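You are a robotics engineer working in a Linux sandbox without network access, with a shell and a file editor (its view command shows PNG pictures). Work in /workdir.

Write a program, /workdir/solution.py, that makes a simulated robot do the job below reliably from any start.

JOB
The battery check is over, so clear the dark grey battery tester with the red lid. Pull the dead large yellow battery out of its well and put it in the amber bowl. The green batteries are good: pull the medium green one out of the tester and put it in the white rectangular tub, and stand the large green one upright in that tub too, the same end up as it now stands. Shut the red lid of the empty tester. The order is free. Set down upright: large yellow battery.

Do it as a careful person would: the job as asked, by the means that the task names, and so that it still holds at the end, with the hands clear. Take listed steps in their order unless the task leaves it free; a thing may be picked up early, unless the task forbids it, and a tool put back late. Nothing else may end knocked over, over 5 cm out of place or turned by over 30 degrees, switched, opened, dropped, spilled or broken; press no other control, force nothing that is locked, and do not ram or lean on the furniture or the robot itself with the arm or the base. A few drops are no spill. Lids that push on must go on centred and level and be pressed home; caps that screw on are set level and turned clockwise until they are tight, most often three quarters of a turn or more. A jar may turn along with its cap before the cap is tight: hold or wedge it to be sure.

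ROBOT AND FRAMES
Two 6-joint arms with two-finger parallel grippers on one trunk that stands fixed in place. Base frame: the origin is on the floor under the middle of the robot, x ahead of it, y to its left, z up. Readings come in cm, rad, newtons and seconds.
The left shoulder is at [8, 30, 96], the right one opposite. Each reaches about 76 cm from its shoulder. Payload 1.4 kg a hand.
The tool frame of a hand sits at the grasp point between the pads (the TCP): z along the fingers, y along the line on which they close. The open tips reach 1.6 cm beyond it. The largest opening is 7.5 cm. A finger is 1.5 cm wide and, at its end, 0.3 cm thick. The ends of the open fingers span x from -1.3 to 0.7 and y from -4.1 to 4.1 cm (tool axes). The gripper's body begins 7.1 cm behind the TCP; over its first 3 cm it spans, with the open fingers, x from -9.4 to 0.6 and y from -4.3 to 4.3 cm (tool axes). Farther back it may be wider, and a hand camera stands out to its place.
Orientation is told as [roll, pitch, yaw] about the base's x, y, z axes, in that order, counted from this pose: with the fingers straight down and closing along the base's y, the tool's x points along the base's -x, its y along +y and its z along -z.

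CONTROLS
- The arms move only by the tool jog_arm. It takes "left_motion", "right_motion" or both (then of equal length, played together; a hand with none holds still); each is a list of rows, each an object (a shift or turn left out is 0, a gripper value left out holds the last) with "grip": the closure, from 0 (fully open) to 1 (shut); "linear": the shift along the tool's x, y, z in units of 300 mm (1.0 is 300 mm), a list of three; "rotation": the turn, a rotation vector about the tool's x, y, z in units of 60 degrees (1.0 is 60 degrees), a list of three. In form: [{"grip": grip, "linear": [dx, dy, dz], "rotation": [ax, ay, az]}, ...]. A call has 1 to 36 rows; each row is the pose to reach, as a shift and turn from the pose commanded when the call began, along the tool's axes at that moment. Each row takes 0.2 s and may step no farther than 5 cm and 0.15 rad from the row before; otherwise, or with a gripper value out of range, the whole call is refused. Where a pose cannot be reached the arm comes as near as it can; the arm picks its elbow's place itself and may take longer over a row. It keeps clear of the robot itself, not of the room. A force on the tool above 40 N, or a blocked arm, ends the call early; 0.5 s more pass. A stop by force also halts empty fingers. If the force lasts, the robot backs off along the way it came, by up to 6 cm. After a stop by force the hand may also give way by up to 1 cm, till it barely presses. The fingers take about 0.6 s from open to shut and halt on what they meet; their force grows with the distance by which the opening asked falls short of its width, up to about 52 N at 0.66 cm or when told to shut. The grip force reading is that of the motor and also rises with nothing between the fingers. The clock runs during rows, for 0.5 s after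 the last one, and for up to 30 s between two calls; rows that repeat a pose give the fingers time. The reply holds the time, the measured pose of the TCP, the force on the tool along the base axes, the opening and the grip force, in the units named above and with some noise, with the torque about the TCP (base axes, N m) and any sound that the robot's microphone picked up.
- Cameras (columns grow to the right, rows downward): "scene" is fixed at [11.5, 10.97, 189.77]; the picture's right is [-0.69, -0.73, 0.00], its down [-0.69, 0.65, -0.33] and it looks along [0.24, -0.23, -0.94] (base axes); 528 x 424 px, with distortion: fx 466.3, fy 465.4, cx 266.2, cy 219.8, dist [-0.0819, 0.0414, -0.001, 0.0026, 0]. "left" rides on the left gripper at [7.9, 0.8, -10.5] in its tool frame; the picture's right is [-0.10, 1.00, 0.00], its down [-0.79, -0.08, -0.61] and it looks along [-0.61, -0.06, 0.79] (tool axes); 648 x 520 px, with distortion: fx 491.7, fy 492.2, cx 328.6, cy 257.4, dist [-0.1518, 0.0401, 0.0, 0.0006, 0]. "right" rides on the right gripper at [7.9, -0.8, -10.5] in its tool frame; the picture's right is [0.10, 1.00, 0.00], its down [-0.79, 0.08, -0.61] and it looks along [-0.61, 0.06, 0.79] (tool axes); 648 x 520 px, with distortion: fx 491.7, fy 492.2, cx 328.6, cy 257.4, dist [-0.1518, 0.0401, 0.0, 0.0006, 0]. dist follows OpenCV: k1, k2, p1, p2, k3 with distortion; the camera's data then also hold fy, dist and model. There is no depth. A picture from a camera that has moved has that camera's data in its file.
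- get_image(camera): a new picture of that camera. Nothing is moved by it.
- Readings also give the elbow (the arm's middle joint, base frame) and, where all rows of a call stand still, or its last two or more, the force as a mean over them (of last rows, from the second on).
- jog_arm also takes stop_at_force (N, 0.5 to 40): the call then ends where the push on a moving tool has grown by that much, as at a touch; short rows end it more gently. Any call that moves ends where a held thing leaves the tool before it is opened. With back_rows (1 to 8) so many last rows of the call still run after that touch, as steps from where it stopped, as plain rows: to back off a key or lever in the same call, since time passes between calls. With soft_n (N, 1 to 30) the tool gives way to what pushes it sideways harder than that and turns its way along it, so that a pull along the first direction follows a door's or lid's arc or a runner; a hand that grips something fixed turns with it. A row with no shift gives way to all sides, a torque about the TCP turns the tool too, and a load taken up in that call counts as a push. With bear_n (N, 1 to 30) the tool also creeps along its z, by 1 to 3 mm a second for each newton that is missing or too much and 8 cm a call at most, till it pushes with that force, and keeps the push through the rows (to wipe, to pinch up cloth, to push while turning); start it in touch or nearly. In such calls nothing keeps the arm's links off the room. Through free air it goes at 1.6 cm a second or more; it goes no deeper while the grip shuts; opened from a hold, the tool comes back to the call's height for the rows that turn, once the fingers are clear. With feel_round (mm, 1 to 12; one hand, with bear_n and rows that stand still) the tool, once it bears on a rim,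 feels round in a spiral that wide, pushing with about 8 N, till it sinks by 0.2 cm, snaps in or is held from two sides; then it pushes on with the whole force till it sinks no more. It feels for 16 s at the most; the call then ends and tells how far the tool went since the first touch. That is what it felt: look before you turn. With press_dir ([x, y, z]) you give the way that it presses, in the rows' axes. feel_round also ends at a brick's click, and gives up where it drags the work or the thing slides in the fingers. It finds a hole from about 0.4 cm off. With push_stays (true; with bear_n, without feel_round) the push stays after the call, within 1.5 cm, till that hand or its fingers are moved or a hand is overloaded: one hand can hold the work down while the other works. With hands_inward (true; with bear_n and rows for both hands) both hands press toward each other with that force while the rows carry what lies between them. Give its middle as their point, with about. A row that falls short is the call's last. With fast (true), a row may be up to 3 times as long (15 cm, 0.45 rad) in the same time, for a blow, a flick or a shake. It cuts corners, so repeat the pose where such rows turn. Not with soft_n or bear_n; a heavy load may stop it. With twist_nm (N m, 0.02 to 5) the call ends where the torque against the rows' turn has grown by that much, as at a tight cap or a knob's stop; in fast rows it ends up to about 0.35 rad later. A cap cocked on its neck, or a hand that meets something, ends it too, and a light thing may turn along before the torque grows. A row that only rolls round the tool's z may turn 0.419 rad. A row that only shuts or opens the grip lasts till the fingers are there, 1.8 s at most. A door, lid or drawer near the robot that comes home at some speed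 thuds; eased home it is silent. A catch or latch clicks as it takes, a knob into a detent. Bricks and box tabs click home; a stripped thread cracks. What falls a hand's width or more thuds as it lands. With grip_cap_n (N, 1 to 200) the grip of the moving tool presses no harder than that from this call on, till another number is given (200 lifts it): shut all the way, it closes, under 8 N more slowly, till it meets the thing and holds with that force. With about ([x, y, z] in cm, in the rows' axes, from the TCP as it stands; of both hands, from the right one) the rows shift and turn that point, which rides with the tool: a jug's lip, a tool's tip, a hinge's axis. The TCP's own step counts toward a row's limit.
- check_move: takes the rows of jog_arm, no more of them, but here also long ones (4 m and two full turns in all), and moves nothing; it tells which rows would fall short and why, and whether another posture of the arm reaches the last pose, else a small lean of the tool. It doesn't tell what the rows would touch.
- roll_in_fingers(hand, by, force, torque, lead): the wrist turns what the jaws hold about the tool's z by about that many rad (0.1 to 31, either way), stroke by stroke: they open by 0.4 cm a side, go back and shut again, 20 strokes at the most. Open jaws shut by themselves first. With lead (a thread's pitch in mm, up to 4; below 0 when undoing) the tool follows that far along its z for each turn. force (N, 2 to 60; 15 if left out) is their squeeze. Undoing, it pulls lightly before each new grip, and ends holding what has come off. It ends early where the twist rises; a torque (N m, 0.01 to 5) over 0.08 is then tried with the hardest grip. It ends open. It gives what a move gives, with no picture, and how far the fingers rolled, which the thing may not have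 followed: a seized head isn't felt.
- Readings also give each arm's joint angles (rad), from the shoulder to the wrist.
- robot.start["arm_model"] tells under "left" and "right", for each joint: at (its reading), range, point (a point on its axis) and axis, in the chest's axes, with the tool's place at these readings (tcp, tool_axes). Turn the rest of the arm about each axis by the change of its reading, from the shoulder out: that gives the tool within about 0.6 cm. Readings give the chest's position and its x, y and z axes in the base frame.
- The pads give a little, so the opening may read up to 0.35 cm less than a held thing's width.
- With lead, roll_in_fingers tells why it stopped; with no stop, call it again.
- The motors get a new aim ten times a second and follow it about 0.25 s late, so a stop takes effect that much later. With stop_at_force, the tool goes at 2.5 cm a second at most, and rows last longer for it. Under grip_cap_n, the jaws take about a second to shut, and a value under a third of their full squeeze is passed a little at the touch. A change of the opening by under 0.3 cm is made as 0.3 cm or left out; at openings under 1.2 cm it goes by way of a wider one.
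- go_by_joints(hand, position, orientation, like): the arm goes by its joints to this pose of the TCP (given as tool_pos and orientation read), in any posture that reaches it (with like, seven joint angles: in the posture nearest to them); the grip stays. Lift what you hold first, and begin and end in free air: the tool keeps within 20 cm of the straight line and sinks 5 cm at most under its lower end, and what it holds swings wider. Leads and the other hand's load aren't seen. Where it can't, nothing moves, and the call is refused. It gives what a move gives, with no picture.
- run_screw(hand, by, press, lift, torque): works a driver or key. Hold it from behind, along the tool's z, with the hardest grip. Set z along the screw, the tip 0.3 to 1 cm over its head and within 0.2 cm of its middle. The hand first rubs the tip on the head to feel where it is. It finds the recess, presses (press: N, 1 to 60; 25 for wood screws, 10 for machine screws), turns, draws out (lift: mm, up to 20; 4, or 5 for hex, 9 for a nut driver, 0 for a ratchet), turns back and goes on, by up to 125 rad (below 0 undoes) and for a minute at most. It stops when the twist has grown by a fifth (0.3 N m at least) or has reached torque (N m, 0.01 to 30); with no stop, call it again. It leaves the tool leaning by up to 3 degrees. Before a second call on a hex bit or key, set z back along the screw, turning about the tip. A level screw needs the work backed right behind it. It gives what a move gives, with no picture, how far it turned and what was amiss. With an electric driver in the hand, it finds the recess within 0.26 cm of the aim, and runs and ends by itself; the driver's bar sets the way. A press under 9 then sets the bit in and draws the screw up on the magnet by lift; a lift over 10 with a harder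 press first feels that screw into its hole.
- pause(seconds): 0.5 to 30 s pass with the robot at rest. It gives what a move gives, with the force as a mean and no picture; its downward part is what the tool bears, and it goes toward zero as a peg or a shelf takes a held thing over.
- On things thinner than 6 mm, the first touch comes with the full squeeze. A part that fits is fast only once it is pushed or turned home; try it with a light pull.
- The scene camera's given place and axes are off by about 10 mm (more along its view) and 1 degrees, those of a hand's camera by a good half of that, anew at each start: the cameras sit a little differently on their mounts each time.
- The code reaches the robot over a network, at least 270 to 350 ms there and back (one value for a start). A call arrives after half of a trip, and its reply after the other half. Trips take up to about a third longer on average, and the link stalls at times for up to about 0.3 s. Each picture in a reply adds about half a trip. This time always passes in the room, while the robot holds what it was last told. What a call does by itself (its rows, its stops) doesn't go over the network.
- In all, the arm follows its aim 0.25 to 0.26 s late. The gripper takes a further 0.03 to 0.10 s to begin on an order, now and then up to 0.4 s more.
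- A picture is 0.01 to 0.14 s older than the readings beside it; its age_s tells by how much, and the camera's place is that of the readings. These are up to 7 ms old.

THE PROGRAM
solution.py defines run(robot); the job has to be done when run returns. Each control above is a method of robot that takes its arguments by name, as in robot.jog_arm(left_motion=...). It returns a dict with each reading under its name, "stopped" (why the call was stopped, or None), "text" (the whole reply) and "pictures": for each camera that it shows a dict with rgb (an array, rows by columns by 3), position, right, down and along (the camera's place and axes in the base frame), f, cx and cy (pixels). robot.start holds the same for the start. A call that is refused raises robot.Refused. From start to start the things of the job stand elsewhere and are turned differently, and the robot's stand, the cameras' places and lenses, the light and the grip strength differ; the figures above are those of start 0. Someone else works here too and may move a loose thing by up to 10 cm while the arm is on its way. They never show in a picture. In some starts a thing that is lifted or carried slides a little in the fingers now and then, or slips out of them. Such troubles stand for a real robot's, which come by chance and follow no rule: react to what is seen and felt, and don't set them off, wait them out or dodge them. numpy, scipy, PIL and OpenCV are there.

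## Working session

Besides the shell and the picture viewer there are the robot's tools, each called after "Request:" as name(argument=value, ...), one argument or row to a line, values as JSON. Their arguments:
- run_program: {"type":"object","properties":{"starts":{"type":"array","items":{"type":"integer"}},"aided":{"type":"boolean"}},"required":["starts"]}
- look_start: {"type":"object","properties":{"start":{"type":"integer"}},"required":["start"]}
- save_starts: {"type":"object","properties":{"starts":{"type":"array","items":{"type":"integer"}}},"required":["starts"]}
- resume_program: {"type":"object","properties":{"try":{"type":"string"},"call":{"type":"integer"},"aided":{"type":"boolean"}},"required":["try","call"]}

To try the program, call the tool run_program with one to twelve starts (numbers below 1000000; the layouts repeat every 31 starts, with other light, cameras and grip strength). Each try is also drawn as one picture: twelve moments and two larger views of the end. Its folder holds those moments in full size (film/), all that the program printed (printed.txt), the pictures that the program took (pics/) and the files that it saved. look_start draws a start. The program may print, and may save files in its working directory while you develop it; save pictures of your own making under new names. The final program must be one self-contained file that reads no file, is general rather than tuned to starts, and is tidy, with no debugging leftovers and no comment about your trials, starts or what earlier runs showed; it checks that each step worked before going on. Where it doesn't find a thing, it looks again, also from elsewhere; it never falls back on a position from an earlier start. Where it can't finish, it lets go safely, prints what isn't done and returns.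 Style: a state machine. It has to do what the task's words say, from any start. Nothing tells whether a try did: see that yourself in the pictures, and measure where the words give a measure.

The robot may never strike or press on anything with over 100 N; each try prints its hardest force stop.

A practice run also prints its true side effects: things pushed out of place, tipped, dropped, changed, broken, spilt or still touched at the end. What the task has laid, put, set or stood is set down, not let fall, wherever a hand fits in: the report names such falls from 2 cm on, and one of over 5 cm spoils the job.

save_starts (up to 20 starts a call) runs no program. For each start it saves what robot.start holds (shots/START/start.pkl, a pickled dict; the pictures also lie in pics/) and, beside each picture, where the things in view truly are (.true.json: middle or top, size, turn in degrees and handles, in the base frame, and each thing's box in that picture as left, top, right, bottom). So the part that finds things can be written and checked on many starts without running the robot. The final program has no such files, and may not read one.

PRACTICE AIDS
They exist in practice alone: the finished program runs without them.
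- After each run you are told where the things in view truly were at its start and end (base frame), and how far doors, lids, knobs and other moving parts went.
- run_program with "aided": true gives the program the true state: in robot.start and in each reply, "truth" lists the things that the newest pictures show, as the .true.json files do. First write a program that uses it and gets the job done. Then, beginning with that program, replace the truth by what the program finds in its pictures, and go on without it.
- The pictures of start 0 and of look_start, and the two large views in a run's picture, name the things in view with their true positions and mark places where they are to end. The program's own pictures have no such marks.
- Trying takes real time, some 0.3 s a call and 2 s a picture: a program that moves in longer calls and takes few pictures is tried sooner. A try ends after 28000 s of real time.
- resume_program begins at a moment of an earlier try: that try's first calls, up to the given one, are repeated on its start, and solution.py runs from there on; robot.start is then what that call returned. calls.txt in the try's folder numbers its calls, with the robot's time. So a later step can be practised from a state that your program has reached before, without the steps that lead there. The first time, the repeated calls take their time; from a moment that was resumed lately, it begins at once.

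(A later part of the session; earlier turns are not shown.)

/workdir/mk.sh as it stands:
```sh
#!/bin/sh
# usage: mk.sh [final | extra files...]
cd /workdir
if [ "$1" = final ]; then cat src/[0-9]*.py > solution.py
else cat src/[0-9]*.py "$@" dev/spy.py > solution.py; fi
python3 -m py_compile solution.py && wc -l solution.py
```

```bash
cd /workdir && grep "pic\|^==" runs/081_start269/log.txt | grep -n "tester\|^==" | awk '/tester/{print}' | cut -c1-230 | head -30; echo; sed -n '175,260p' runs/081_start269/log.txt | cut -c1-220
```

```text
2:[5] pic scene bowl[46.3, 32.0, 93.6] large[46.1, -6.0, 94.4] large[52.0, 13.4, 95.6] lid[55.4, 10.0, 101.3]a100.0 medium[52.0, 9.2, 96.2] tester[51.2, 10.0, 95.0] tub[39.7, -24.9, 93.4]
48:[83] pic left large[51.9, 13.3, 98.5]t1 lid[55.2, 10.0, 101.3]a100.0 medium[51.9, 9.1, 96.2] tester[50.9, 9.9, 95.0]
58:[93] pic left tester[51.0, 9.9, 95.0]
85:[135] pic left medium[52.0, 9.2, 99.3]t1 tester[51.2, 10.1, 95.0]
101:[167] pic left large[52.5, 13.3, 95.7]t1 lid[56.3, 10.1, 101.3]a100.0 tester[52.1, 9.9, 95.0]
104:[170] pic left large[47.1, 30.1, 98.3]t5 lid[54.9, 11.0, 101.3]a100.0 tester[50.8, 10.3, 95.0]
115:[194] pic left lid[52.2, 10.8, 99.3]a4.1 tester[50.7, 10.5, 95.0]

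== close large yellow battery 
[79] l t=147 n=3 read=[51.73 12.81 98.12] F=[-3.2  2.  -0.6] w=3.17 gf=57.4  
== lift large yellow battery 
[80] l t=149 n=7 read=[ 51.33  13.04 100.17] F=[-5.8  2.2 -5.3] w=3.17 gf=57.0  
[81] l t=150 n=1 read=[ 51.5   12.93 100.52] F=[-5.8  2.5 -5.2] w=3.17 gf=57.4  
[82] l t=152 n=1 read=[ 51.67  12.93 101.1 ] F=[ 1.5 -0.2 -2.6] w=3.17 gf=57.0  
[83] pic left large[51.9, 13.3, 98.5]t1 lid[55.2, 10.0, 101.3]a100.0 medium[51.9, 9.1, 96.2] tester[50.9, 9.9, 95.0]
     fit [51.05 12.85 98.35] up=[ 0.04 -0.02  1.  ] f=0.75 tool [ 0.86 -0.03  1.53]
     fit [50.82 12.93 98.48] up=[-0.  0.  1.] f=0.86 tool [0.94 0.   1.27]
     fit [50.62 13.01 95.62] up=[-0.   -0.01  1.  ] f=0.47 
     fit [50.82 12.93 98.48] up=[-0.  0.  1.] f=0.82 tool [ 0.94 -0.    1.27]
     fit [50.78 12.95 98.52] up=[ 0.03 -0.01  1.  ] f=0.75 tool [0.94 0.01 1.22]
     fit [50.84 12.87 98.23] up=[-0.26  0.1   0.96] f=0.44 tool [ 1.1  -0.05  1.47]
     fit [51.34 12.82 98.18] up=[ 0.13 -0.05  0.99] f=0.59 tool [ 0.77 -0.    1.86]
== carry large yellow battery 
[84] pic scene 
     find_bowl 0.74 [46. 30.] 0
     find_bowl 0.74 [46. 30.] 0
     route [array([ 50.78,  12.94, 102.33]), array([ 48.15,  21.47, 102.32]), array([ 46.71,  26.17, 102.32]), array([ 45.53,  29.99, 101.12])]
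[85] l t=156 n=13 read=[ 50.48  17.65 103.87] F=[-0.1  0.2  0.4] w=0.0 gf=43.8 stopped in row 5 (left hand): the held thing left the tool; the commanded pose is now the measured one ['stopped in row 5 (left hand): the he
!! SETBACK carry the left arm stopped: stopped in row 5 (left hand): the held thing left the tool; the commanded pose is now the measured one
== recover large yellow battery 
[86] l t=158 n=3 read=[ 50.53  17.58 104.02] F=[-2.2  0.6 -2.1] w=0.0 gf=43.8  
[87] l t=160 n=3 read=[ 50.54  17.58 104.04] F=[-2.9  0.3 -1.2] w=4.0 gf=0.0  
== survey large yellow battery 
[88] l t=161 n=4 read=[ 47.74  18.29 108.14] F=[ 3.9 -1.4 -0.8] w=7.49 gf=0.0  
[89] l t=166 n=17 read=[ 26.56  44.16 109.73] F=[3.8 0.5 3.7] w=7.49 gf=0.1  
[90] pic scene large[52.0, 12.3, 96.4]t26 medium[51.7, 8.8, 96.4]t10
     find_bowl 0.91 [45.75 30.  ] 0
     find_tub 0.60 [ 38.75 -25.75] 164
     find_tester 0.85 [54.    8.36] 1
== calibrate  
== choose  
== search large yellow battery 
[91] pic scene 
     patches [array([51.57, 11.64])]
[92] l t=172 n=18 read=[ 43.57  14.18 108.19] F=[-7.3  3.7 -6.8] w=7.49 gf=0.1  
[93] pic left tester[51.0, 9.9, 95.0]
     fit [54.08  8.69 90.97] up=[ 0. -0.  1.] f=0.61 
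     fit [52.26 10.7  95.66] up=[-0.   -0.01  1.  ] f=0.23 
     fit [52.9  10.51 96.24] up=[-0.02 -0.02  1.  ] f=0.20 
     fit [49.04 12.84 97.62] up=[-0.  0. -1.] f=0.28 
     fit [51.33 11.31 96.18] up=[ 0.8  -0.58  0.18] f=0.41 
     fit [50.71  9.92 95.85] up=[-0.98 -0.17 -0.05] f=0.32 
     fit [49.64 12.2  95.45] up=[-0.79 -0.62 -0.  ] f=0.25 
     fit [50.54 12.07 95.23] up=[-0.76  0.64  0.06] f=0.35 
     fit [48.77 12.16 97.98] up=[-0.4  -0.19  0.9 ] f=0.35 
     fit [48.86 12.54 97.89] up=[-0.7   0.39  0.6 ] f=0.00 
     fit [48.99 12.72 96.47] up=[-0.64  0.11  0.76] f=0.58 
     fit [51.1  11.33 96.36] up=[ 0.15 -0.42  0.9 ] f=0.61 
     end_evidence 0.54
== choose large yellow battery 
== examine large yellow battery 
[94] l t=178 n=12 read=[ 43.26   8.72 108.1 ] F=[-4.7  4.4 -5.1] w=7.49 gf=0.1  
[95] pic left 
     fit [50.91 11.21 96.11] up=[ 0.17 -0.4   0.9 ] f=0.62 
     end_evidence 0.5
== choose large yellow battery 
     plan ('large yellow battery', ('left', 'neck', 5.8))
== aim large yellow battery neck o4.5 ruNone push None left t 55 tilt 35 yaw -22 slope 20 skew 12 at [50.91 11.21 96.11] up [ 0.17 -0.4   0.9 ]
[96] l t=185 n=23 read=[ 41.27  17.01 108.15] F=[ 1.  -1.1  1. ] w=7.49 gf=0.0  
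[97] l t=187 n=4 read=[ 44.12  15.86 104.77] F=[-2.8  1.1 -1.4] w=7.49 gf=0.0  
[98] pic left 
     fit [50.86 11.77 96.66] up=[ 0.13 -0.41  0.91] f=0.64 
     end_evidence 0.57
[99] l t=189 n=4 read=[ 49.47  11.64 104.26] F=[-6.   4.4 -4. ] w=4.5 gf=0.0  
== reach large yellow battery 
[100] l t=191 n=3 read=[ 50.58  11.1  103.69] F=[-2.3  1.6 -0.1] w=4.5 gf=0.0  
[101] l t=192 n=1 read=[ 50.63  11.21 102.99] F=[ 2.5 -1.1  2.5] w=4.5 gf=0.0  
[102] l t=193 n=1 read=[ 50.42  11.22 102.77] F=[-1.2  1.6  0.5] w=4.5 gf=0.1  
[103] l t=194 n=1 read=[ 50.2   11.3  102.66] F=[ 1.2 -0.5  1. ] w=4.5 gf=0.0  
[104] pic left 
     fit [50.7  11.86 96.53] up=[ 0.13 -0.43  0.89] f=0.71 
     end_evidence 0.66
[105] l t=197 n=7 read=[51.47 11.26 99.81] F=[-2.   0.3  1.7] w=4.5 gf=0.0  
== close large yellow battery 
[106] l t=198 n=3 read=[51.76 11.17 99.95] F=[ 0.7 -0.5  2.4] w=3.17 gf=57.0  
== lift large yellow battery 
[107] l t=202 n=7 read=[ 51.3   11.29 102.04] F=[0.3 0.1 0.2] w=0.0 gf=39.7 stopped in row 7 (left hand): the held thing left the tool; the commanded pose is now the measured one ['stopped in row 7 (left hand): the held 
!! SETBACK lift the left arm stopped: stopped in row 7 (left hand): the held thing left the tool; the commanded pose is now the measured one
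== recover large yellow battery 
[108] l t=203 n=3 read=[ 51.3   11.29 102.03] F=[ 0.2 -0.1  0.4] w=0.0 gf=39.8  
[109] l t=205 n=3 read=[ 51.31  11.31 102.03] F=[-1.8  0.7 -1.6] w=4.54 gf=0.1  
== survey large yellow battery 
[110] l t=207 n=5 read=[ 48.45  12.45 107.26] F=[ 0.6  1.2 -3.3] w=7.45 gf=0.1  
[111] l t=212 n=21 read=[ 26.53  44.16 109.49] F=[ 3.1 -0.1  2.3] w=7.45 gf=0.1  
```

```bash
cd /workdir && ./mk.sh final && cmp solution.py dev/final_candidate_3.py && echo same && grep -n -i "trial\|debug\|truth\|pickle\|open(\|imwrite\|todo:\|earlier\|start [0-9]" solution.py; grep -n "^import\|^from\|print(" solution.py; head -30 solution.py; python3 -m pyflakes solution.py 2>&1 | head
```

```text
2107 solution.py
same
1820:        if not todo:
6:from collections import Counter, namedtuple
7:from contextlib import suppress
8:from copy import copy
9:from functools import partial
10:from itertools import product, takewhile
12:import cv2
13:import numpy as np
14:from scipy.ndimage import map_coordinates
15:from scipy.optimize import least_squares
16:from scipy.spatial.transform import Rotation
1665:                print(f"{state.__name__}: {setback}")
1671:        print("Not done: " + "; ".join(left) if left else "The job is done.")
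1943:        print(f"lift: the {self.cell.name} has slid in the fingers")
"""Clear the battery tester: sort the three batteries and shut the lid.

The scene camera maps the counter. The hand cameras find the batteries, guide the
grasps and check every step. Lengths are in cm, angles in rad, all in the base frame.
"""
from collections import Counter, namedtuple
from contextlib import suppress
from copy import copy
from functools import partial
from itertools import product, takewhile

import cv2
import numpy as np
from scipy.ndimage import map_coordinates
from scipy.optimize import least_squares
from scipy.spatial.transform import Rotation

UP = np.array([0.0, 0.0, 1.0])
FINGERS_DOWN = np.diag([-1.0, 1.0, -1.0])
COUNTER = 91.4
FULL_OPENING = 7.5
DEG = np.pi / 180


class Setback(Exception):
    """A step did not work as planned."""


# ---------------------------------------------------------------- geometry

python3.13: No module named pyflakes
```

Request:
run_program(
  starts=[25,26,27,28,29,30,500,603,706,809,912,1015],
)

```text
start 25: the program ran to its end; ended at 374 s after 200 calls; force stops 0; side effects: none; picture: runs/082_start25/film.png
truly, at the start (base frame, cm): large battery middle [67.0, 8.4, 95.6], turned -90.0 degrees; amber bowl middle [56.2, 26.5, 93.6], turned 12.0 degrees; medium battery middle [67.0, 4.2, 96.2], turned -90.0 degrees; battery tub middle [55.1, -25.0, 93.4], turned -50.0 degrees; large battery middle [50.8, -0.8, 94.4], turned 63.0 degrees; battery tester lid middle [70.4, 5.0, 101.3], turned to 100.0 degrees (shut 0.0, open 100.0); battery tester middle [66.2, 5.0, 95.0], turned -90.0 degrees
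truly, at the end (base frame, cm): large battery middle [57.1, 25.7, 95.0], turned -83.0 degrees; amber bowl middle [56.2, 26.5, 93.6], turned 12.0 degrees; medium battery middle [54.2, -22.9, 94.3], turned -135.0 degrees; battery tub middle [55.1, -25.0, 93.4], turned -50.0 degrees; large battery middle [58.4, -27.9, 94.8], turned 31.0 degrees; battery tester lid middle [67.3, 5.2, 99.2], turned to -0.0 degrees (shut 0.0, open 100.0); headlamp switch middle [61.7, -64.0, 98.2], slid to -0.0 (shut 0.0, open 0.2); headlamp head middle [61.0, -63.9, 95.0], turned to 0.0 degrees (shut 0.0, open 60.0)
truly, parts that move: battery tester lid turns from 0 (shut) to 100 (open) degrees: 100 at the start, -0 to 100 on the way, -0 at the end; headlamp head turns from 0 (shut) to 60 (open) degrees: 0 at the start, 0 to 0 on the way, 0 at the end; two-way radio weather key slides from 0 (shut) to 2 (open) mm: -0 at the start, -0 to -0 on the way, -0 at the end; two-way radio four key slides from 0 (shut) to 1 (open) mm: -0 at the start, -0 to -0 on the way, -0 at the end; two-way radio talk key slides from 0 (shut) to 2 (open) mm: -0 at the start, -0 to -0 on the way, -0 at the end; two-way radio one key slides from 0 (shut) to 1 (open) mm: -0 at the start, -0 to -0 on the way, -0 at the end; two-way radio two key slides from 0 (shut) to 1 (open) mm: -0 at the start, -0 to -0 on the way, -0 at the end; two-way radio seven key slides from 0 (shut) to 1 (open) mm: -0 at the start, -0 to -0 on the way, -0 at the end
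The job is done.

start 26: the program ran to its end; ended at 340 s after 178 calls; force stops 0; side effects: none; picture: runs/082_start26/film.png
truly, at the start (base frame, cm): large battery middle [67.0, 8.4, 95.6], turned -90.0 degrees; amber bowl middle [56.5, 25.4, 93.6], turned 177.0 degrees; medium battery middle [67.0, 4.2, 96.2], turned -90.0 degrees; battery tub middle [52.1, -21.4, 93.4], turned 95.0 degrees; large battery middle [57.1, 8.9, 94.4], turned 105.0 degrees; battery tester lid middle [70.4, 5.0, 101.3], turned to 100.0 degrees (shut 0.0, open 100.0); battery tester middle [66.2, 5.0, 95.0], turned -90.0 degrees
truly, at the end (base frame, cm): large battery middle [57.9, 24.8, 95.0], turned -86.0 degrees; amber bowl middle [56.5, 25.4, 93.6], turned 177.0 degrees; medium battery middle [53.2, -25.0, 94.3], turned -123.0 degrees; battery tub middle [52.1, -21.4, 93.4], turned 95.0 degrees; large battery middle [52.7, -17.0, 94.8], turned 84.0 degrees; battery tester lid middle [67.5, 5.2, 99.2], turned to -0.0 degrees (shut 0.0, open 100.0); headlamp switch middle [61.7, -64.0, 98.2], slid to -0.0 (shut 0.0, open 0.2); headlamp head middle [61.0, -63.9, 95.0], turned to 0.0 degrees (shut 0.0, open 60.0)
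truly, parts that move: battery tester lid turns from 0 (shut) to 100 (open) degrees: 100 at the start, -0 to 100 on the way, -0 at the end; tap lever turns from 0 (shut) to 35 (open) degrees: 0 at the start, 0 to 0 on the way, 0 at the end; headlamp switch slides from 0 (shut) to 2 (open) mm: -0 at the start, -0 to -0 on the way, -0 at the end; headlamp head turns from 0 (shut) to 60 (open) degrees: 0 at the start, 0 to 0 on the way, 0 at the end; two-way radio weather key slides from 0 (shut) to 2 (open) mm: -0 at the start, -0 to -0 on the way, -0 at the end; two-way radio one key slides from 0 (shut) to 1 (open) mm: -0 at the start, -0 to -0 on the way, -0 at the end; two-way radio four key slides from 0 (shut) to 1 (open) mm: -0 at the start, -0 to -0 on the way, -0 at the end; two-way radio seven key slides from 0 (shut) to 1 (open) mm: -0 at the start, -0 to -0 on the way, -0 at the end
The job is done.

start 27: the program ran to its end; ended at 265 s after 139 calls; force stops 0; side effects: none; picture: runs/082_start27/film.png
truly, at the start (base frame, cm): large battery middle [52.0, 13.4, 95.6], turned -90.0 degrees; amber bowl middle [41.5, 34.6, 93.6], turned 88.0 degrees; medium battery middle [52.0, 9.2, 96.2], turned -90.0 degrees; battery tub middle [41.4, -18.9, 93.4], turned 144.0 degrees; large battery middle [42.3, 4.1, 94.4], turned -169.0 degrees; battery tester lid middle [55.4, 10.0, 101.3], turned to 100.0 degrees (shut 0.0, open 100.0); headlamp head middle [46.0, -58.9, 95.0], turned to 0.0 degrees (shut 0.0, open 60.0); battery tester middle [51.2, 10.0, 95.0], turned -90.0 degrees; headlamp middle [50.4, -59.4, 95.8], turned -96.0 degrees; led candle middle [59.1, 47.4, 99.4], turned 10.0 degrees; headlamp band middle [54.0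, -65.7, 93.1], its own corners [[48.3, -63.0, 91.5], [49.1, -55.4, 91.5], [49.1, -55.4, 94.7], [48.3, -63.0, 94.7]], 18% lying open; led candle middle [59.4, -58.5, 100.6], turned 110.0 degrees; bunch of bananas middle [62.8, -42.6, 107.7], turned -90.0 degrees; banana stand middle [65.2, -40.8, 106.5], turned -90.0 degrees
truly, at the end (base frame, cm): large battery middle [43.1, 33.7, 95.0], turned -73.0 degrees; amber bowl middle [41.5, 34.6, 93.6], turned 88.0 degrees; medium battery middle [38.1, -15.7, 94.3], turned -139.0 degrees; battery tub middle [41.4, -18.9, 93.4], turned 144.0 degrees; large battery middle [45.1, -19.7, 94.8], turned 164.0 degrees; battery tester lid middle [52.4, 10.2, 99.2], turned to -0.0 degrees (shut 0.0, open 100.0); headlamp switch middle [46.7, -59.0, 98.2], slid to -0.0 (shut 0.0, open 0.2); headlamp head middle [46.0, -58.9, 95.0], turned to 0.0 degrees (shut 0.0, open 60.0); headlamp middle [50.4, -59.4, 95.8], turned -96.0 degrees; led candle middle [59.1, 47.4, 99.4], turned 10.0 degrees; bunch of bananas middle [62.8, -42.6, 107.7], turned -90.0 degrees; led candle middle [59.4, -58.5, 100.6], turned 110.0 degrees; headlamp band middle [54.0, -65.7, 93.1], its own corners [[48.3, -63.0, 91.5], [49.1, -55.4, 91.5], [49.1, -55.4, 94.7], [48.3, -63.0, 94.7]], 18% lying open; short flashlight middle [45.5, -75.7, 98.8], turned -160.0 degrees; banana stand middle [65.2, -40.8, 106.5], turned -90.0 degrees; bunch of bananas middle [62.6, 66.3, 108.7], turned -90.0 degrees
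truly, parts that move: battery tester lid turns from 0 (shut) to 100 (open) degrees: 100 at the start, -0 to 100 on the way, -0 at the end; headlamp head turns from 0 (shut) to 60 (open) degrees: 0 at the start, 0 to 0 on the way, 0 at the end; two-way radio talk key slides from 0 (shut) to 2 (open) mm: -0 at the start, -0 to -0 on the way, -0 at the end; two-way radio power knob turns from 0 (shut) to 240 (open) degrees: 0 at the start, 0 to 0 on the way, 0 at the end; two-way radio weather key slides from 0 (shut) to 2 (open) mm: -0 at the start, -0 to -0 on the way, -0 at the end; two-way radio one key slides from 0 (shut) to 1 (open) mm: -0 at the start, -0 to -0 on the way, -0 at the end; two-way radio four key slides from 0 (shut) to 1 (open) mm: -0 at the start, -0 to -0 on the way, -0 at the end; two-way radio two key slides from 0 (shut) to 1 (open) mm: -0 at the start, -0 to -0 on the way, -0 at the end
The job is done.

start 28: the program ran to its end; ended at 351 s after 167 calls; force stops 0; side effects: none; picture: runs/082_start28/film.png
truly, at the start (base frame, cm): large battery middle [67.0, 18.4, 95.6], turned -90.0 degrees; amber bowl middle [64.2, 36.9, 93.6], turned -172.0 degrees; medium battery middle [67.0, 14.2, 96.2], turned -90.0 degrees; battery tub middle [54.1, -15.3, 93.4], turned 82.0 degrees; large battery middle [51.2, 7.0, 94.4], turned -24.0 degrees; battery tester lid middle [70.4, 15.0, 101.3], turned to 100.0 degrees (shut 0.0, open 100.0); battery tester middle [66.2, 15.0, 95.0], turned -90.0 degrees; led candle middle [74.1, 52.4, 99.4], turned 10.0 degrees
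truly, at the end (base frame, cm): large battery middle [65.4, 37.0, 95.0], turned -72.0 degrees; amber bowl middle [64.2, 36.9, 93.6], turned -172.0 degrees; medium battery middle [51.9, -16.3, 94.3], turned -128.0 degrees; battery tub middle [54.1, -15.3, 93.4], turned 82.0 degrees; large battery middle [55.6, -10.7, 94.8], turned -25.0 degrees; battery tester lid middle [67.4, 15.2, 99.2], turned to -0.0 degrees (shut 0.0, open 100.0); headlamp switch middle [61.7, -54.0, 98.2], slid to -0.0 (shut 0.0, open 0.2); headlamp head middle [61.0, -53.9, 95.0], turned to 0.0 degrees (shut 0.0, open 60.0); tail cap middle [60.5, -70.7, 107.2], turned -160.0 degrees; short flashlight switch middle [59.9, -68.9, 95.8], slid to -0.0 (shut 0.0, open 0.2); headlamp middle [65.4, -54.4, 95.8], turned -96.0 degrees
truly, parts that move: battery tester lid turns from 0 (shut) to 100 (open) degrees: 100 at the start, -0 to 100 on the way, -0 at the end; headlamp switch slides from 0 (shut) to 2 (open) mm: -0 at the start, -0 to -0 on the way, -0 at the end; headlamp head turns from 0 (shut) to 60 (open) degrees: 0 at the start, 0 to 0 on the way, 0 at the end; two-way radio weather key slides from 0 (shut) to 2 (open) mm: -0 at the start, -0 to -0 on the way, -0 at the end; two-way radio talk key slides from 0 (shut) to 2 (open) mm: -0 at the start, -0 to -0 on the way, -0 at the end; tap lever turns from 0 (shut) to 35 (open) degrees: 0 at the start, 0 to 0 on the way, 0 at the end; soap pump head slides from 0 (shut) to 14 (open) mm: -0 at the start, -0 to -0 on the way, -0 at the end; two-way radio one key slides from 0 (shut) to 1 (open) mm: -0 at the start, -0 to -0 on the way, -0 at the end
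aim: the large green battery is not where it was
The job is done.

start 29: the program ran to its end; ended at 384 s after 208 calls; force stops 0; side effects: none; picture: runs/082_start29/film.png
truly, at the start (base frame, cm): large battery middle [67.0, 18.4, 95.6], turned -90.0 degrees; amber bowl middle [66.2, 35.4, 93.6], turned -76.0 degrees; medium battery middle [67.0, 14.2, 96.2], turned -90.0 degrees; battery tub middle [57.7, -15.4, 93.4], turned -158.0 degrees; large battery middle [51.4, 14.7, 94.4], turned 178.0 degrees; battery tester lid middle [70.4, 15.0, 101.3], turned to 100.0 degrees (shut 0.0, open 100.0); battery tester middle [66.2, 15.0, 95.0], turned -90.0 degrees; headlamp head middle [61.0, -53.9, 95.0], turned to 0.0 degrees (shut 0.0, open 60.0); headlamp middle [65.4, -54.4, 95.8], turned -96.0 degrees; led candle middle [75.6, -12.7, 99.3], turned 60.0 degrees; led candle middle [74.1, 52.4, 99.4], turned 10.0 degrees; headlamp band middle [69.0, -60.7, 93.1], its own corners [[63.3, -58.0, 91.5], [64.1, -50.4, 91.5], [64.1, -50.4, 94.7], [63.3, -58.0, 94.7]], 18% lying open; bunch of bananas middle [77.8, -37.6, 107.7], turned -90.0 degrees; banana stand middle [80.2, -35.8, 106.5], turned -90.0 degrees; led candle middle [74.4, -53.5, 100.6], turned 110.0 degrees
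truly, at the end (base frame, cm): large battery middle [67.1, 34.5, 95.0], turned -75.0 degrees; amber bowl middle [66.2, 35.4, 93.6], turned -76.0 degrees; medium battery middle [62.0, -11.5, 94.3], turned -160.0 degrees; battery tub middle [57.7, -15.4, 93.4], turned -158.0 degrees; large battery middle [53.9, -15.0, 94.8], turned 151.0 degrees; battery tester lid middle [67.2, 15.3, 99.2], turned to -0.0 degrees (shut 0.0, open 100.0); headlamp switch middle [61.7, -54.0, 98.2], slid to -0.0 (shut 0.0, open 0.2); headlamp head middle [61.0, -53.9, 95.0], turned to 0.0 degrees (shut 0.0, open 60.0); tail cap middle [60.5, -70.7, 107.2], turned -160.0 degrees; short flashlight switch middle [59.9, -68.9, 95.8], slid to -0.0 (shut 0.0, open 0.2); headlamp middle [65.4, -54.4, 95.8], turned -96.0 degrees; short flashlight middle [60.5, -70.7, 98.8], turned -160.0 degrees
truly, parts that move: battery tester lid turns from 0 (shut) to 100 (open) degrees: 100 at the start, -0 to 100 on the way, -0 at the end; headlamp head turns from 0 (shut) to 60 (open) degrees: 0 at the start, 0 to 0 on the way, 0 at the end; two-way radio weather key slides from 0 (shut) to 2 (open) mm: -0 at the start, -0 to -0 on the way, -0 at the end; two-way radio talk key slides from 0 (shut) to 2 (open) mm: -0 at the start, -0 to -0 on the way, -0 at the end; two-way radio one key slides from 0 (shut) to 1 (open) mm: -0 at the start, -0 to -0 on the way, -0 at the end; two-way radio four key slides from 0 (shut) to 1 (open) mm: -0 at the start, -0 to -0 on the way, -0 at the end; two-way radio two key slides from 0 (shut) to 1 (open) mm: -0 at the start, -0 to -0 on the way, -0 at the end; two-way radio seven key slides from 0 (shut) to 1 (open) mm: -0 at the start, -0 to -0 on the way, -0 at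 the end
The job is done.

start 30: the program ran to its end; ended at 321 s after 166 calls; force stops 0; side effects: none; picture: runs/082_start30/film.png
truly, at the start (base frame, cm): large battery middle [57.0, 8.4, 95.6], turned -90.0 degrees; amber bowl middle [49.1, 24.5, 93.6], turned -7.0 degrees; medium battery middle [57.0, 4.2, 96.2], turned -90.0 degrees; battery tub middle [44.6, -23.6, 93.4], turned 91.0 degrees; large battery middle [56.4, -7.2, 94.4], turned -123.0 degrees; battery tester lid middle [60.4, 5.0, 101.3], turned to 100.0 degrees (shut 0.0, open 100.0); led candle middle [64.1, 42.4, 99.4], turned 10.0 degrees; battery tester middle [56.2, 5.0, 95.0], turned -90.0 degrees; bunch of bananas middle [67.8, -47.6, 107.7], turned -90.0 degrees
truly, at the end (base frame, cm): large battery middle [50.2, 23.7, 95.0], turned -85.0 degrees; amber bowl middle [49.1, 24.5, 93.6], turned -7.0 degrees; medium battery middle [45.8, -27.5, 93.1], turned 102.0 degrees; battery tub middle [44.6, -23.6, 93.4], turned 91.0 degrees; large battery middle [45.4, -19.1, 94.8], turned -126.0 degrees; battery tester lid middle [57.5, 5.2, 99.2], turned to -0.0 degrees (shut 0.0, open 100.0); headlamp switch middle [51.7, -64.0, 98.2], slid to -0.0 (shut 0.0, open 0.2); headlamp head middle [51.0, -63.9, 95.0], turned to 0.0 degrees (shut 0.0, open 60.0); led candle middle [64.1, 42.4, 99.4], turned 10.0 degrees; headlamp middle [55.4, -64.4, 95.8], turned -96.0 degrees; bunch of bananas middle [67.8, -47.6, 107.7], turned -90.0 degrees; led candle middle [64.4, -63.5, 100.6], turned 110.0 degrees
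truly, parts that move: battery tester lid turns from 0 (shut) to 100 (open) degrees: 100 at the start, -0 to 100 on the way, -0 at the end; tap lever turns from 0 (shut) to 35 (open) degrees: 0 at the start, 0 to 0 on the way, 0 at the end; two-way radio seven key slides from 0 (shut) to 1 (open) mm: -0 at the start, -0 to -0 on the way, -0 at the end; two-way radio four key slides from 0 (shut) to 1 (open) mm: -0 at the start, -0 to -0 on the way, -0 at the end; two-way radio one key slides from 0 (shut) to 1 (open) mm: -0 at the start, -0 to -0 on the way, -0 at the end; two-way radio weather key slides from 0 (shut) to 2 (open) mm: -0 at the start, -0 to -0 on the way, -0 at the end; two-way radio eight key slides from 0 (shut) to 1 (open) mm: -0 at the start, -0 to -0 on the way, -0 at the end; two-way radio five key slides from 0 (shut) to 1 (open) mm: -0 at the start, -0 to -0 on the way, -0 at the end
carry: the right arm stopped: stopped in row 7 (right hand): the held thing left the tool; the commanded pose is now the measured one
The job is done.

start 500: the program ran to its end; ended at 368 s after 194 calls; force stops 0; side effects: none; picture: runs/082_start500/film.png
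truly, at the start (base frame, cm): large battery middle [67.0, 18.4, 95.6], turned -90.0 degrees; amber bowl middle [65.9, 33.1, 93.6], turned -92.0 degrees; medium battery middle [67.0, 14.2, 96.2], turned -90.0 degrees; battery tub middle [60.2, -13.8, 93.4], turned 73.0 degrees; large battery middle [55.6, 10.9, 94.4], turned 31.0 degrees; battery tester lid middle [70.4, 15.0, 101.3], turned to 100.0 degrees (shut 0.0, open 100.0); battery tester middle [66.2, 15.0, 95.0], turned -90.0 degrees; headlamp head middle [61.0, -53.9, 95.0], turned to 0.0 degrees (shut 0.0, open 60.0); headlamp middle [65.4, -54.4, 95.8], turned -96.0 degrees; led candle middle [75.6, -12.7, 99.3], turned 60.0 degrees; led candle middle [74.1, 52.4, 99.4], turned 10.0 degrees; headlamp band middle [69.0, -60.7, 93.1], its own corners [[63.3, -58.0, 91.5], [64.1, -50.4, 91.5], [64.1, -50.4, 94.7], [63.3, -58.0, 94.7]], 18% lying open; bunch of bananas middle [77.8, -37.6, 107.7], turned -90.0 degrees; banana stand middle [80.2, -35.8, 106.5], turned -90.0 degrees
truly, at the end (base frame, cm): large battery middle [66.6, 32.5, 95.0], turned -85.0 degrees; amber bowl middle [65.9, 33.1, 93.6], turned -92.0 degrees; medium battery middle [59.6, -16.5, 94.3], turned -89.0 degrees; battery tub middle [60.2, -13.8, 93.4], turned 73.0 degrees; large battery middle [62.4, -8.9, 94.8], turned 13.0 degrees; battery tester lid middle [67.4, 15.3, 99.2], turned to -0.0 degrees (shut 0.0, open 100.0); headlamp switch middle [61.7, -54.0, 98.2], slid to -0.0 (shut 0.0, open 0.2); headlamp head middle [61.0, -53.9, 95.0], turned to 0.0 degrees (shut 0.0, open 60.0); headlamp middle [65.4, -54.4, 95.8], turned -96.0 degrees; tail cap middle [60.5, -70.7, 107.2], turned -160.0 degrees; short flashlight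 switch middle [59.9, -68.9, 95.8], slid to -0.0 (shut 0.0, open 0.2)
truly, parts that move: battery tester lid turns from 0 (shut) to 100 (open) degrees: 100 at the start, -0 to 100 on the way, -0 at the end; headlamp head turns from 0 (shut) to 60 (open) degrees: 0 at the start, 0 to 0 on the way, 0 at the end; two-way radio power knob turns from 0 (shut) to 240 (open) degrees: 0 at the start, 0 to 0 on the way, 0 at the end; tap lever turns from 0 (shut) to 35 (open) degrees: 0 at the start, 0 to 0 on the way, 0 at the end; soap pump head slides from 0 (shut) to 14 (open) mm: -0 at the start, -0 to -0 on the way, -0 at the end; headlamp switch slides from 0 (shut) to 2 (open) mm: -0 at the start, -0 to -0 on the way, -0 at the end; short flashlight switch slides from 0 (shut) to 2 (open) mm: -0 at the start, -0 to -0 on the way, -0 at the end; two-way radio weather key slides from 0 (shut) to 2 (open) mm: -0 at the start, -0 to -0 on the way, -0 at the end
The job is done.

start 603: the program ran to its end; ended at 326 s after 167 calls; force stops 0; side effects: none; picture: runs/082_start603/film.png
truly, at the start (base frame, cm): large battery middle [67.0, -1.6, 95.6], turned -90.0 degrees; amber bowl middle [55.4, 21.3, 93.6], turned 19.0 degrees; medium battery middle [67.0, -5.8, 96.2], turned -90.0 degrees; battery tub middle [52.0, -26.8, 93.4], turned -91.0 degrees; large battery middle [47.6, -8.9, 94.4], turned -1.0 degrees; battery tester lid middle [70.4, -5.0, 101.3], turned to 100.0 degrees (shut 0.0, open 100.0); battery tester middle [66.2, -5.0, 95.0], turned -90.0 degrees; led candle middle [74.1, 32.4, 99.4], turned 10.0 degrees
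truly, at the end (base frame, cm): large battery middle [53.9, 20.1, 95.0], turned -71.0 degrees; amber bowl middle [55.4, 21.3, 93.6], turned 19.0 degrees; medium battery middle [53.2, -29.9, 94.3], turned -102.0 degrees; battery tub middle [52.0, -26.8, 93.4], turned -91.0 degrees; large battery middle [53.4, -21.4, 94.8], turned 21.0 degrees; battery tester lid middle [67.1, -5.4, 99.2], turned to -0.0 degrees (shut 0.0, open 100.0)
truly, parts that move: battery tester lid turns from 0 (shut) to 100 (open) degrees: 100 at the start, -0 to 100 on the way, -0 at the end; tap lever turns from 0 (shut) to 35 (open) degrees: 0 at the start, 0 to 0 on the way, 0 at the end; headlamp head turns from 0 (shut) to 60 (open) degrees: 0 at the start, 0 to 0 on the way, 0 at the end
reach: the large green battery has moved
The job is done.

start 706: the program ran to its end; ended at 368 s after 203 calls; force stops 0; side effects: none; picture: runs/082_start706/film.png
truly, at the start (base frame, cm): large battery middle [67.0, 18.4, 95.6], turned -90.0 degrees; amber bowl middle [70.3, 33.7, 93.6], turned -3.0 degrees; medium battery middle [67.0, 14.2, 96.2], turned -90.0 degrees; battery tub middle [54.6, -16.4, 93.4], turned -75.0 degrees; large battery middle [49.2, -0.8, 94.4], turned -87.0 degrees; battery tester lid middle [70.4, 15.0, 101.3], turned to 100.0 degrees (shut 0.0, open 100.0); battery tester middle [66.2, 15.0, 95.0], turned -90.0 degrees; headlamp head middle [61.0, -53.9, 95.0], turned to 0.0 degrees (shut 0.0, open 60.0); led candle middle [74.1, 52.4, 99.4], turned 10.0 degrees; headlamp middle [65.4, -54.4, 95.8], turned -96.0 degrees
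truly, at the end (base frame, cm): large battery middle [70.9, 31.9, 95.0], turned -76.0 degrees; amber bowl middle [70.3, 33.7, 93.6], turned -3.0 degrees; medium battery middle [58.6, -18.4, 94.3], turned -124.0 degrees; battery tub middle [58.6, -24.4, 93.4], turned -75.0 degrees; large battery middle [61.2, -26.1, 94.8], turned -119.0 degrees; battery tester lid middle [67.3, 15.3, 99.2], turned to -0.0 degrees (shut 0.0, open 100.0); headlamp switch middle [61.7, -54.0, 98.2], slid to -0.0 (shut 0.0, open 0.2); headlamp head middle [61.0, -53.9, 95.0], turned to 0.0 degrees (shut 0.0, open 60.0); headlamp middle [65.4, -54.4, 95.8], turned -96.0 degrees; tail cap middle [60.5, -70.7, 107.2], turned -160.0 degrees; short flashlight switch middle [59.9, -68.9, 95.8], slid to -0.0 (shut 0.0, open 0.2)
truly, parts that move: battery tester lid turns from 0 (shut) to 100 (open) degrees: 100 at the start, -0 to 100 on the way, -0 at the end; headlamp head turns from 0 (shut) to 60 (open) degrees: 0 at the start, 0 to 0 on the way, 0 at the end; two-way radio power knob turns from 0 (shut) to 240 (open) degrees: 0 at the start, 0 to 0 on the way, 0 at the end; two-way radio talk key slides from 0 (shut) to 2 (open) mm: -0 at the start, -0 to -0 on the way, -0 at the end; tap lever turns from 0 (shut) to 35 (open) degrees: 0 at the start, 0 to 0 on the way, 0 at the end; soap pump head slides from 0 (shut) to 14 (open) mm: -0 at the start, -0 to -0 on the way, -0 at the end; headlamp switch slides from 0 (shut) to 2 (open) mm: -0 at the start, -0 to -0 on the way, -0 at the end; short flashlight switch slides from 0 (shut) to 2 (open) mm: -0 at the start, -0 to -0 on the way, -0 at the end
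The job is done.

start 809: the program ran to its end; ended at 509 s after 259 calls; force stops 0; side effects: none; picture: runs/082_start809/film.png
truly, at the start (base frame, cm): large battery middle [67.0, 18.4, 95.6], turned -90.0 degrees; amber bowl middle [60.0, 37.0, 93.6], turned 85.0 degrees; medium battery middle [67.0, 14.2, 96.2], turned -90.0 degrees; battery tub middle [60.8, -12.8, 93.4], turned -81.0 degrees; large battery middle [54.0, 11.7, 94.4], turned -51.0 degrees; battery tester lid middle [70.4, 15.0, 101.3], turned to 100.0 degrees (shut 0.0, open 100.0); battery tester middle [66.2, 15.0, 95.0], turned -90.0 degrees; led candle middle [75.6, -12.7, 99.3], turned 60.0 degrees; led candle middle [74.1, 52.4, 99.4], turned 10.0 degrees; headlamp band middle [69.0, -60.7, 93.1], its own corners [[63.3, -58.0, 91.5], [64.1, -50.4, 91.5], [64.1, -50.4, 94.7], [63.3, -58.0, 94.7]], 18% lying open; bunch of bananas middle [77.8, -37.6, 107.7], turned -90.0 degrees; banana stand middle [80.2, -35.8, 106.5], turned -90.0 degrees
truly, at the end (base frame, cm): large battery middle [68.7, 29.4, 93.0], turned -107.0 degrees; amber bowl middle [60.0, 37.0, 93.6], turned 85.0 degrees; medium battery middle [61.3, -16.0, 94.3], turned -125.0 degrees; battery tub middle [60.8, -12.8, 93.4], turned -81.0 degrees; large battery middle [60.3, -8.9, 94.8], turned -77.0 degrees; battery tester lid middle [67.3, 15.2, 99.2], turned to -0.0 degrees (shut 0.0, open 100.0); headlamp switch middle [61.7, -54.0, 98.2], slid to -0.0 (shut 0.0, open 0.2); headlamp head middle [61.0, -53.9, 95.0], turned to 0.0 degrees (shut 0.0, open 60.0); headlamp middle [65.4, -54.4, 95.8], turned -96.0 degrees; tail cap middle [60.5, -70.7, 107.2], turned -160.0 degrees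; short flashlight switch middle [59.9, -68.9, 95.8], slid to -0.0 (shut 0.0, open 0.2)
truly, parts that move: battery tester lid turns from 0 (shut) to 100 (open) degrees: 100 at the start, -0 to 100 on the way, -0 at the end; two-way radio weather key slides from 0 (shut) to 2 (open) mm: -0 at the start, -0 to -0 on the way, -0 at the end; two-way radio one key slides from 0 (shut) to 1 (open) mm: -0 at the start, -0 to -0 on the way, -0 at the end; two-way radio four key slides from 0 (shut) to 1 (open) mm: -0 at the start, -0 to -0 on the way, -0 at the end; two-way radio seven key slides from 0 (shut) to 1 (open) mm: -0 at the start, -0 to -0 on the way, -0 at the end; two-way radio talk key slides from 0 (shut) to 2 (open) mm: -0 at the start, -0 to -0 on the way, -0 at the end; headlamp head turns from 0 (shut) to 60 (open) degrees: 0 at the start, 0 to 0 on the way, 0 at the end; headlamp switch slides from 0 (shut) to 2 (open) mm: -0 at the start, -0 to -0 on the way, -0 at the end
reach: the large green battery has moved
lift: the large yellow battery has slid in the fingers
choose: no hand can take the large yellow battery
choose: no hand can take the large yellow battery
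choose: no hand can take the large yellow battery
choose: no hand can take the large yellow battery
choose: no hand can take the large yellow battery
Not done: the large yellow battery is not set down upright in the bowl

start 912: the program ran to its end; ended at 486 s after 258 calls; force stops 0; side effects: none; picture: runs/082_start912/film.png
truly, at the start (base frame, cm): large battery middle [67.0, -11.6, 95.6], turned -90.0 degrees; amber bowl middle [58.9, 18.9, 93.6], turned 4.0 degrees; medium battery middle [67.0, -15.8, 96.2], turned -90.0 degrees; battery tub middle [59.3, -38.1, 93.4], turned 66.0 degrees; large battery middle [48.0, -21.0, 94.4], turned -35.0 degrees; battery tester lid middle [70.4, -15.0, 101.3], turned to 100.0 degrees (shut 0.0, open 100.0); battery tester middle [66.2, -15.0, 95.0], turned -90.0 degrees; led candle middle [74.1, 22.4, 99.4], turned 10.0 degrees; led candle middle [75.6, -42.7, 99.3], turned 60.0 degrees; bunch of bananas middle [77.6, 41.3, 108.7], turned -90.0 degrees; banana stand middle [80.1, 40.7, 106.5], turned -90.0 degrees
truly, at the end (base frame, cm): large battery middle [59.4, 17.4, 95.0], turned -47.0 degrees; amber bowl middle [58.9, 18.9, 93.6], turned 4.0 degrees; medium battery middle [58.5, -41.1, 94.3], turned -115.0 degrees; battery tub middle [59.3, -38.1, 93.4], turned 66.0 degrees; large battery middle [62.4, -33.9, 94.8], turned -132.0 degrees; battery tester lid middle [67.3, -15.1, 99.2], turned to -0.0 degrees (shut 0.0, open 100.0)
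truly, parts that move: battery tester lid turns from 0 (shut) to 100 (open) degrees: 100 at the start, -0 to 100 on the way, -0 at the end; two-way radio weather key slides from 0 (shut) to 2 (open) mm: -0 at the start, -0 to -0 on the way, -0 at the end; two-way radio talk key slides from 0 (shut) to 2 (open) mm: -0 at the start, -0 to -0 on the way, -0 at the end; two-way radio one key slides from 0 (shut) to 1 (open) mm: -0 at the start, -0 to -0 on the way, -0 at the end; two-way radio four key slides from 0 (shut) to 1 (open) mm: -0 at the start, -0 to -0 on the way, -0 at the end; two-way radio seven key slides from 0 (shut) to 1 (open) mm: -0 at the start, -0 to -0 on the way, -0 at the end; two-way radio two key slides from 0 (shut) to 1 (open) mm: -0 at the start, -0 to -0 on the way, -0 at the end; two-way radio five key slides from 0 (shut) to 1 (open) mm: -0 at the start, -0 to -0 on the way, -0 at the end
carry: the right arm stopped: stopped in row 7 (right hand): the held thing left the tool; the commanded pose is now the measured one
The job is done.

start 1015: the program ran to its end; ended at 817 s after 319 calls; force stops 1, the hardest at 40 N; side effects: c cell1 was dropped, not set down; medium battery was let fall 9 cm into its place; picture: runs/082_start1015/film.png
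truly, at the start (base frame, cm): large battery middle [52.0, 13.4, 95.6], turned -90.0 degrees; amber bowl middle [51.6, 28.3, 93.6], turned 89.0 degrees; medium battery middle [52.0, 9.2, 96.2], turned -90.0 degrees; battery tub middle [44.2, -8.8, 93.4], turned 91.0 degrees; large battery middle [36.3, 16.3, 94.4], turned 145.0 degrees; battery tester lid middle [55.4, 10.0, 101.3], turned to 100.0 degrees (shut 0.0, open 100.0); battery tester middle [51.2, 10.0, 95.0], turned -90.0 degrees; led candle middle [59.1, 47.4, 99.4], turned 10.0 degrees; headlamp band middle [54.0, -65.7, 93.1], its own corners [[48.3, -63.0, 91.5], [49.1, -55.4, 91.5], [49.1, -55.4, 94.7], [48.3, -63.0, 94.7]], 18% lying open; bunch of bananas middle [62.8, -42.6, 107.7], turned -90.0 degrees; banana stand middle [65.2, -40.8, 106.5], turned -90.0 degrees
truly, at the end (base frame, cm): large battery middle [53.2, 27.9, 95.0], turned -83.0 degrees; amber bowl middle [51.6, 28.3, 93.6], turned 89.0 degrees; medium battery middle [38.7, 3.7, 92.7], turned 73.0 degrees; battery tub middle [44.2, -8.9, 93.4], turned 92.0 degrees; large battery middle [44.6, -3.9, 94.8], turned 124.0 degrees; battery tester lid middle [52.5, 10.2, 99.2], turned to -0.0 degrees (shut 0.0, open 100.0); headlamp switch middle [46.7, -59.0, 98.2], slid to -0.0 (shut 0.0, open 0.2); headlamp head middle [46.0, -58.9, 95.0], turned to 0.0 degrees (shut 0.0, open 60.0); headlamp middle [50.4, -59.4, 95.8], turned -96.0 degrees; led candle middle [59.1, 47.4, 99.4], turned 10.0 degrees; led candle middle [59.4, -58.5, 100.6], turned 110.0 degrees; bunch of bananas middle [62.8, -42.6, 107.7], turned -90.0 degrees; headlamp band middle [54.0, -65.7, 93.1], its own corners [[48.3, -63.0, 91.5], [49.1, -55.4, 91.5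], [49.1, -55.4, 94.7], [48.3, -63.0, 94.7]], 18% lying open; short flashlight middle [45.5, -75.7, 98.8], turned -160.0 degrees; banana stand middle [65.2, -40.8, 106.5], turned -90.0 degrees; battery tester middle [50.9, 10.2, 95.0], turned -88.0 degrees
truly, parts that move: battery tester lid turns from 0 (shut) to 100 (open) degrees: 100 at the start, -0 to 100 on the way, -0 at the end; tap lever turns from 0 (shut) to 35 (open) degrees: 0 at the start, 0 to 0 on the way, 0 at the end; soap pump head slides from 0 (shut) to 14 (open) mm: -0 at the start, -0 to -0 on the way, -0 at the end; headlamp head turns from 0 (shut) to 60 (open) degrees: 0 at the start, 0 to 0 on the way, 0 at the end; headlamp switch slides from 0 (shut) to 2 (open) mm: -0 at the start, -0 to -0 on the way, -0 at the end
carry: the left arm stopped: stopped in row 6 (left hand): the held thing left the tool; the commanded pose is now the measured one
Not done: the medium green battery is not set down in the tub
```

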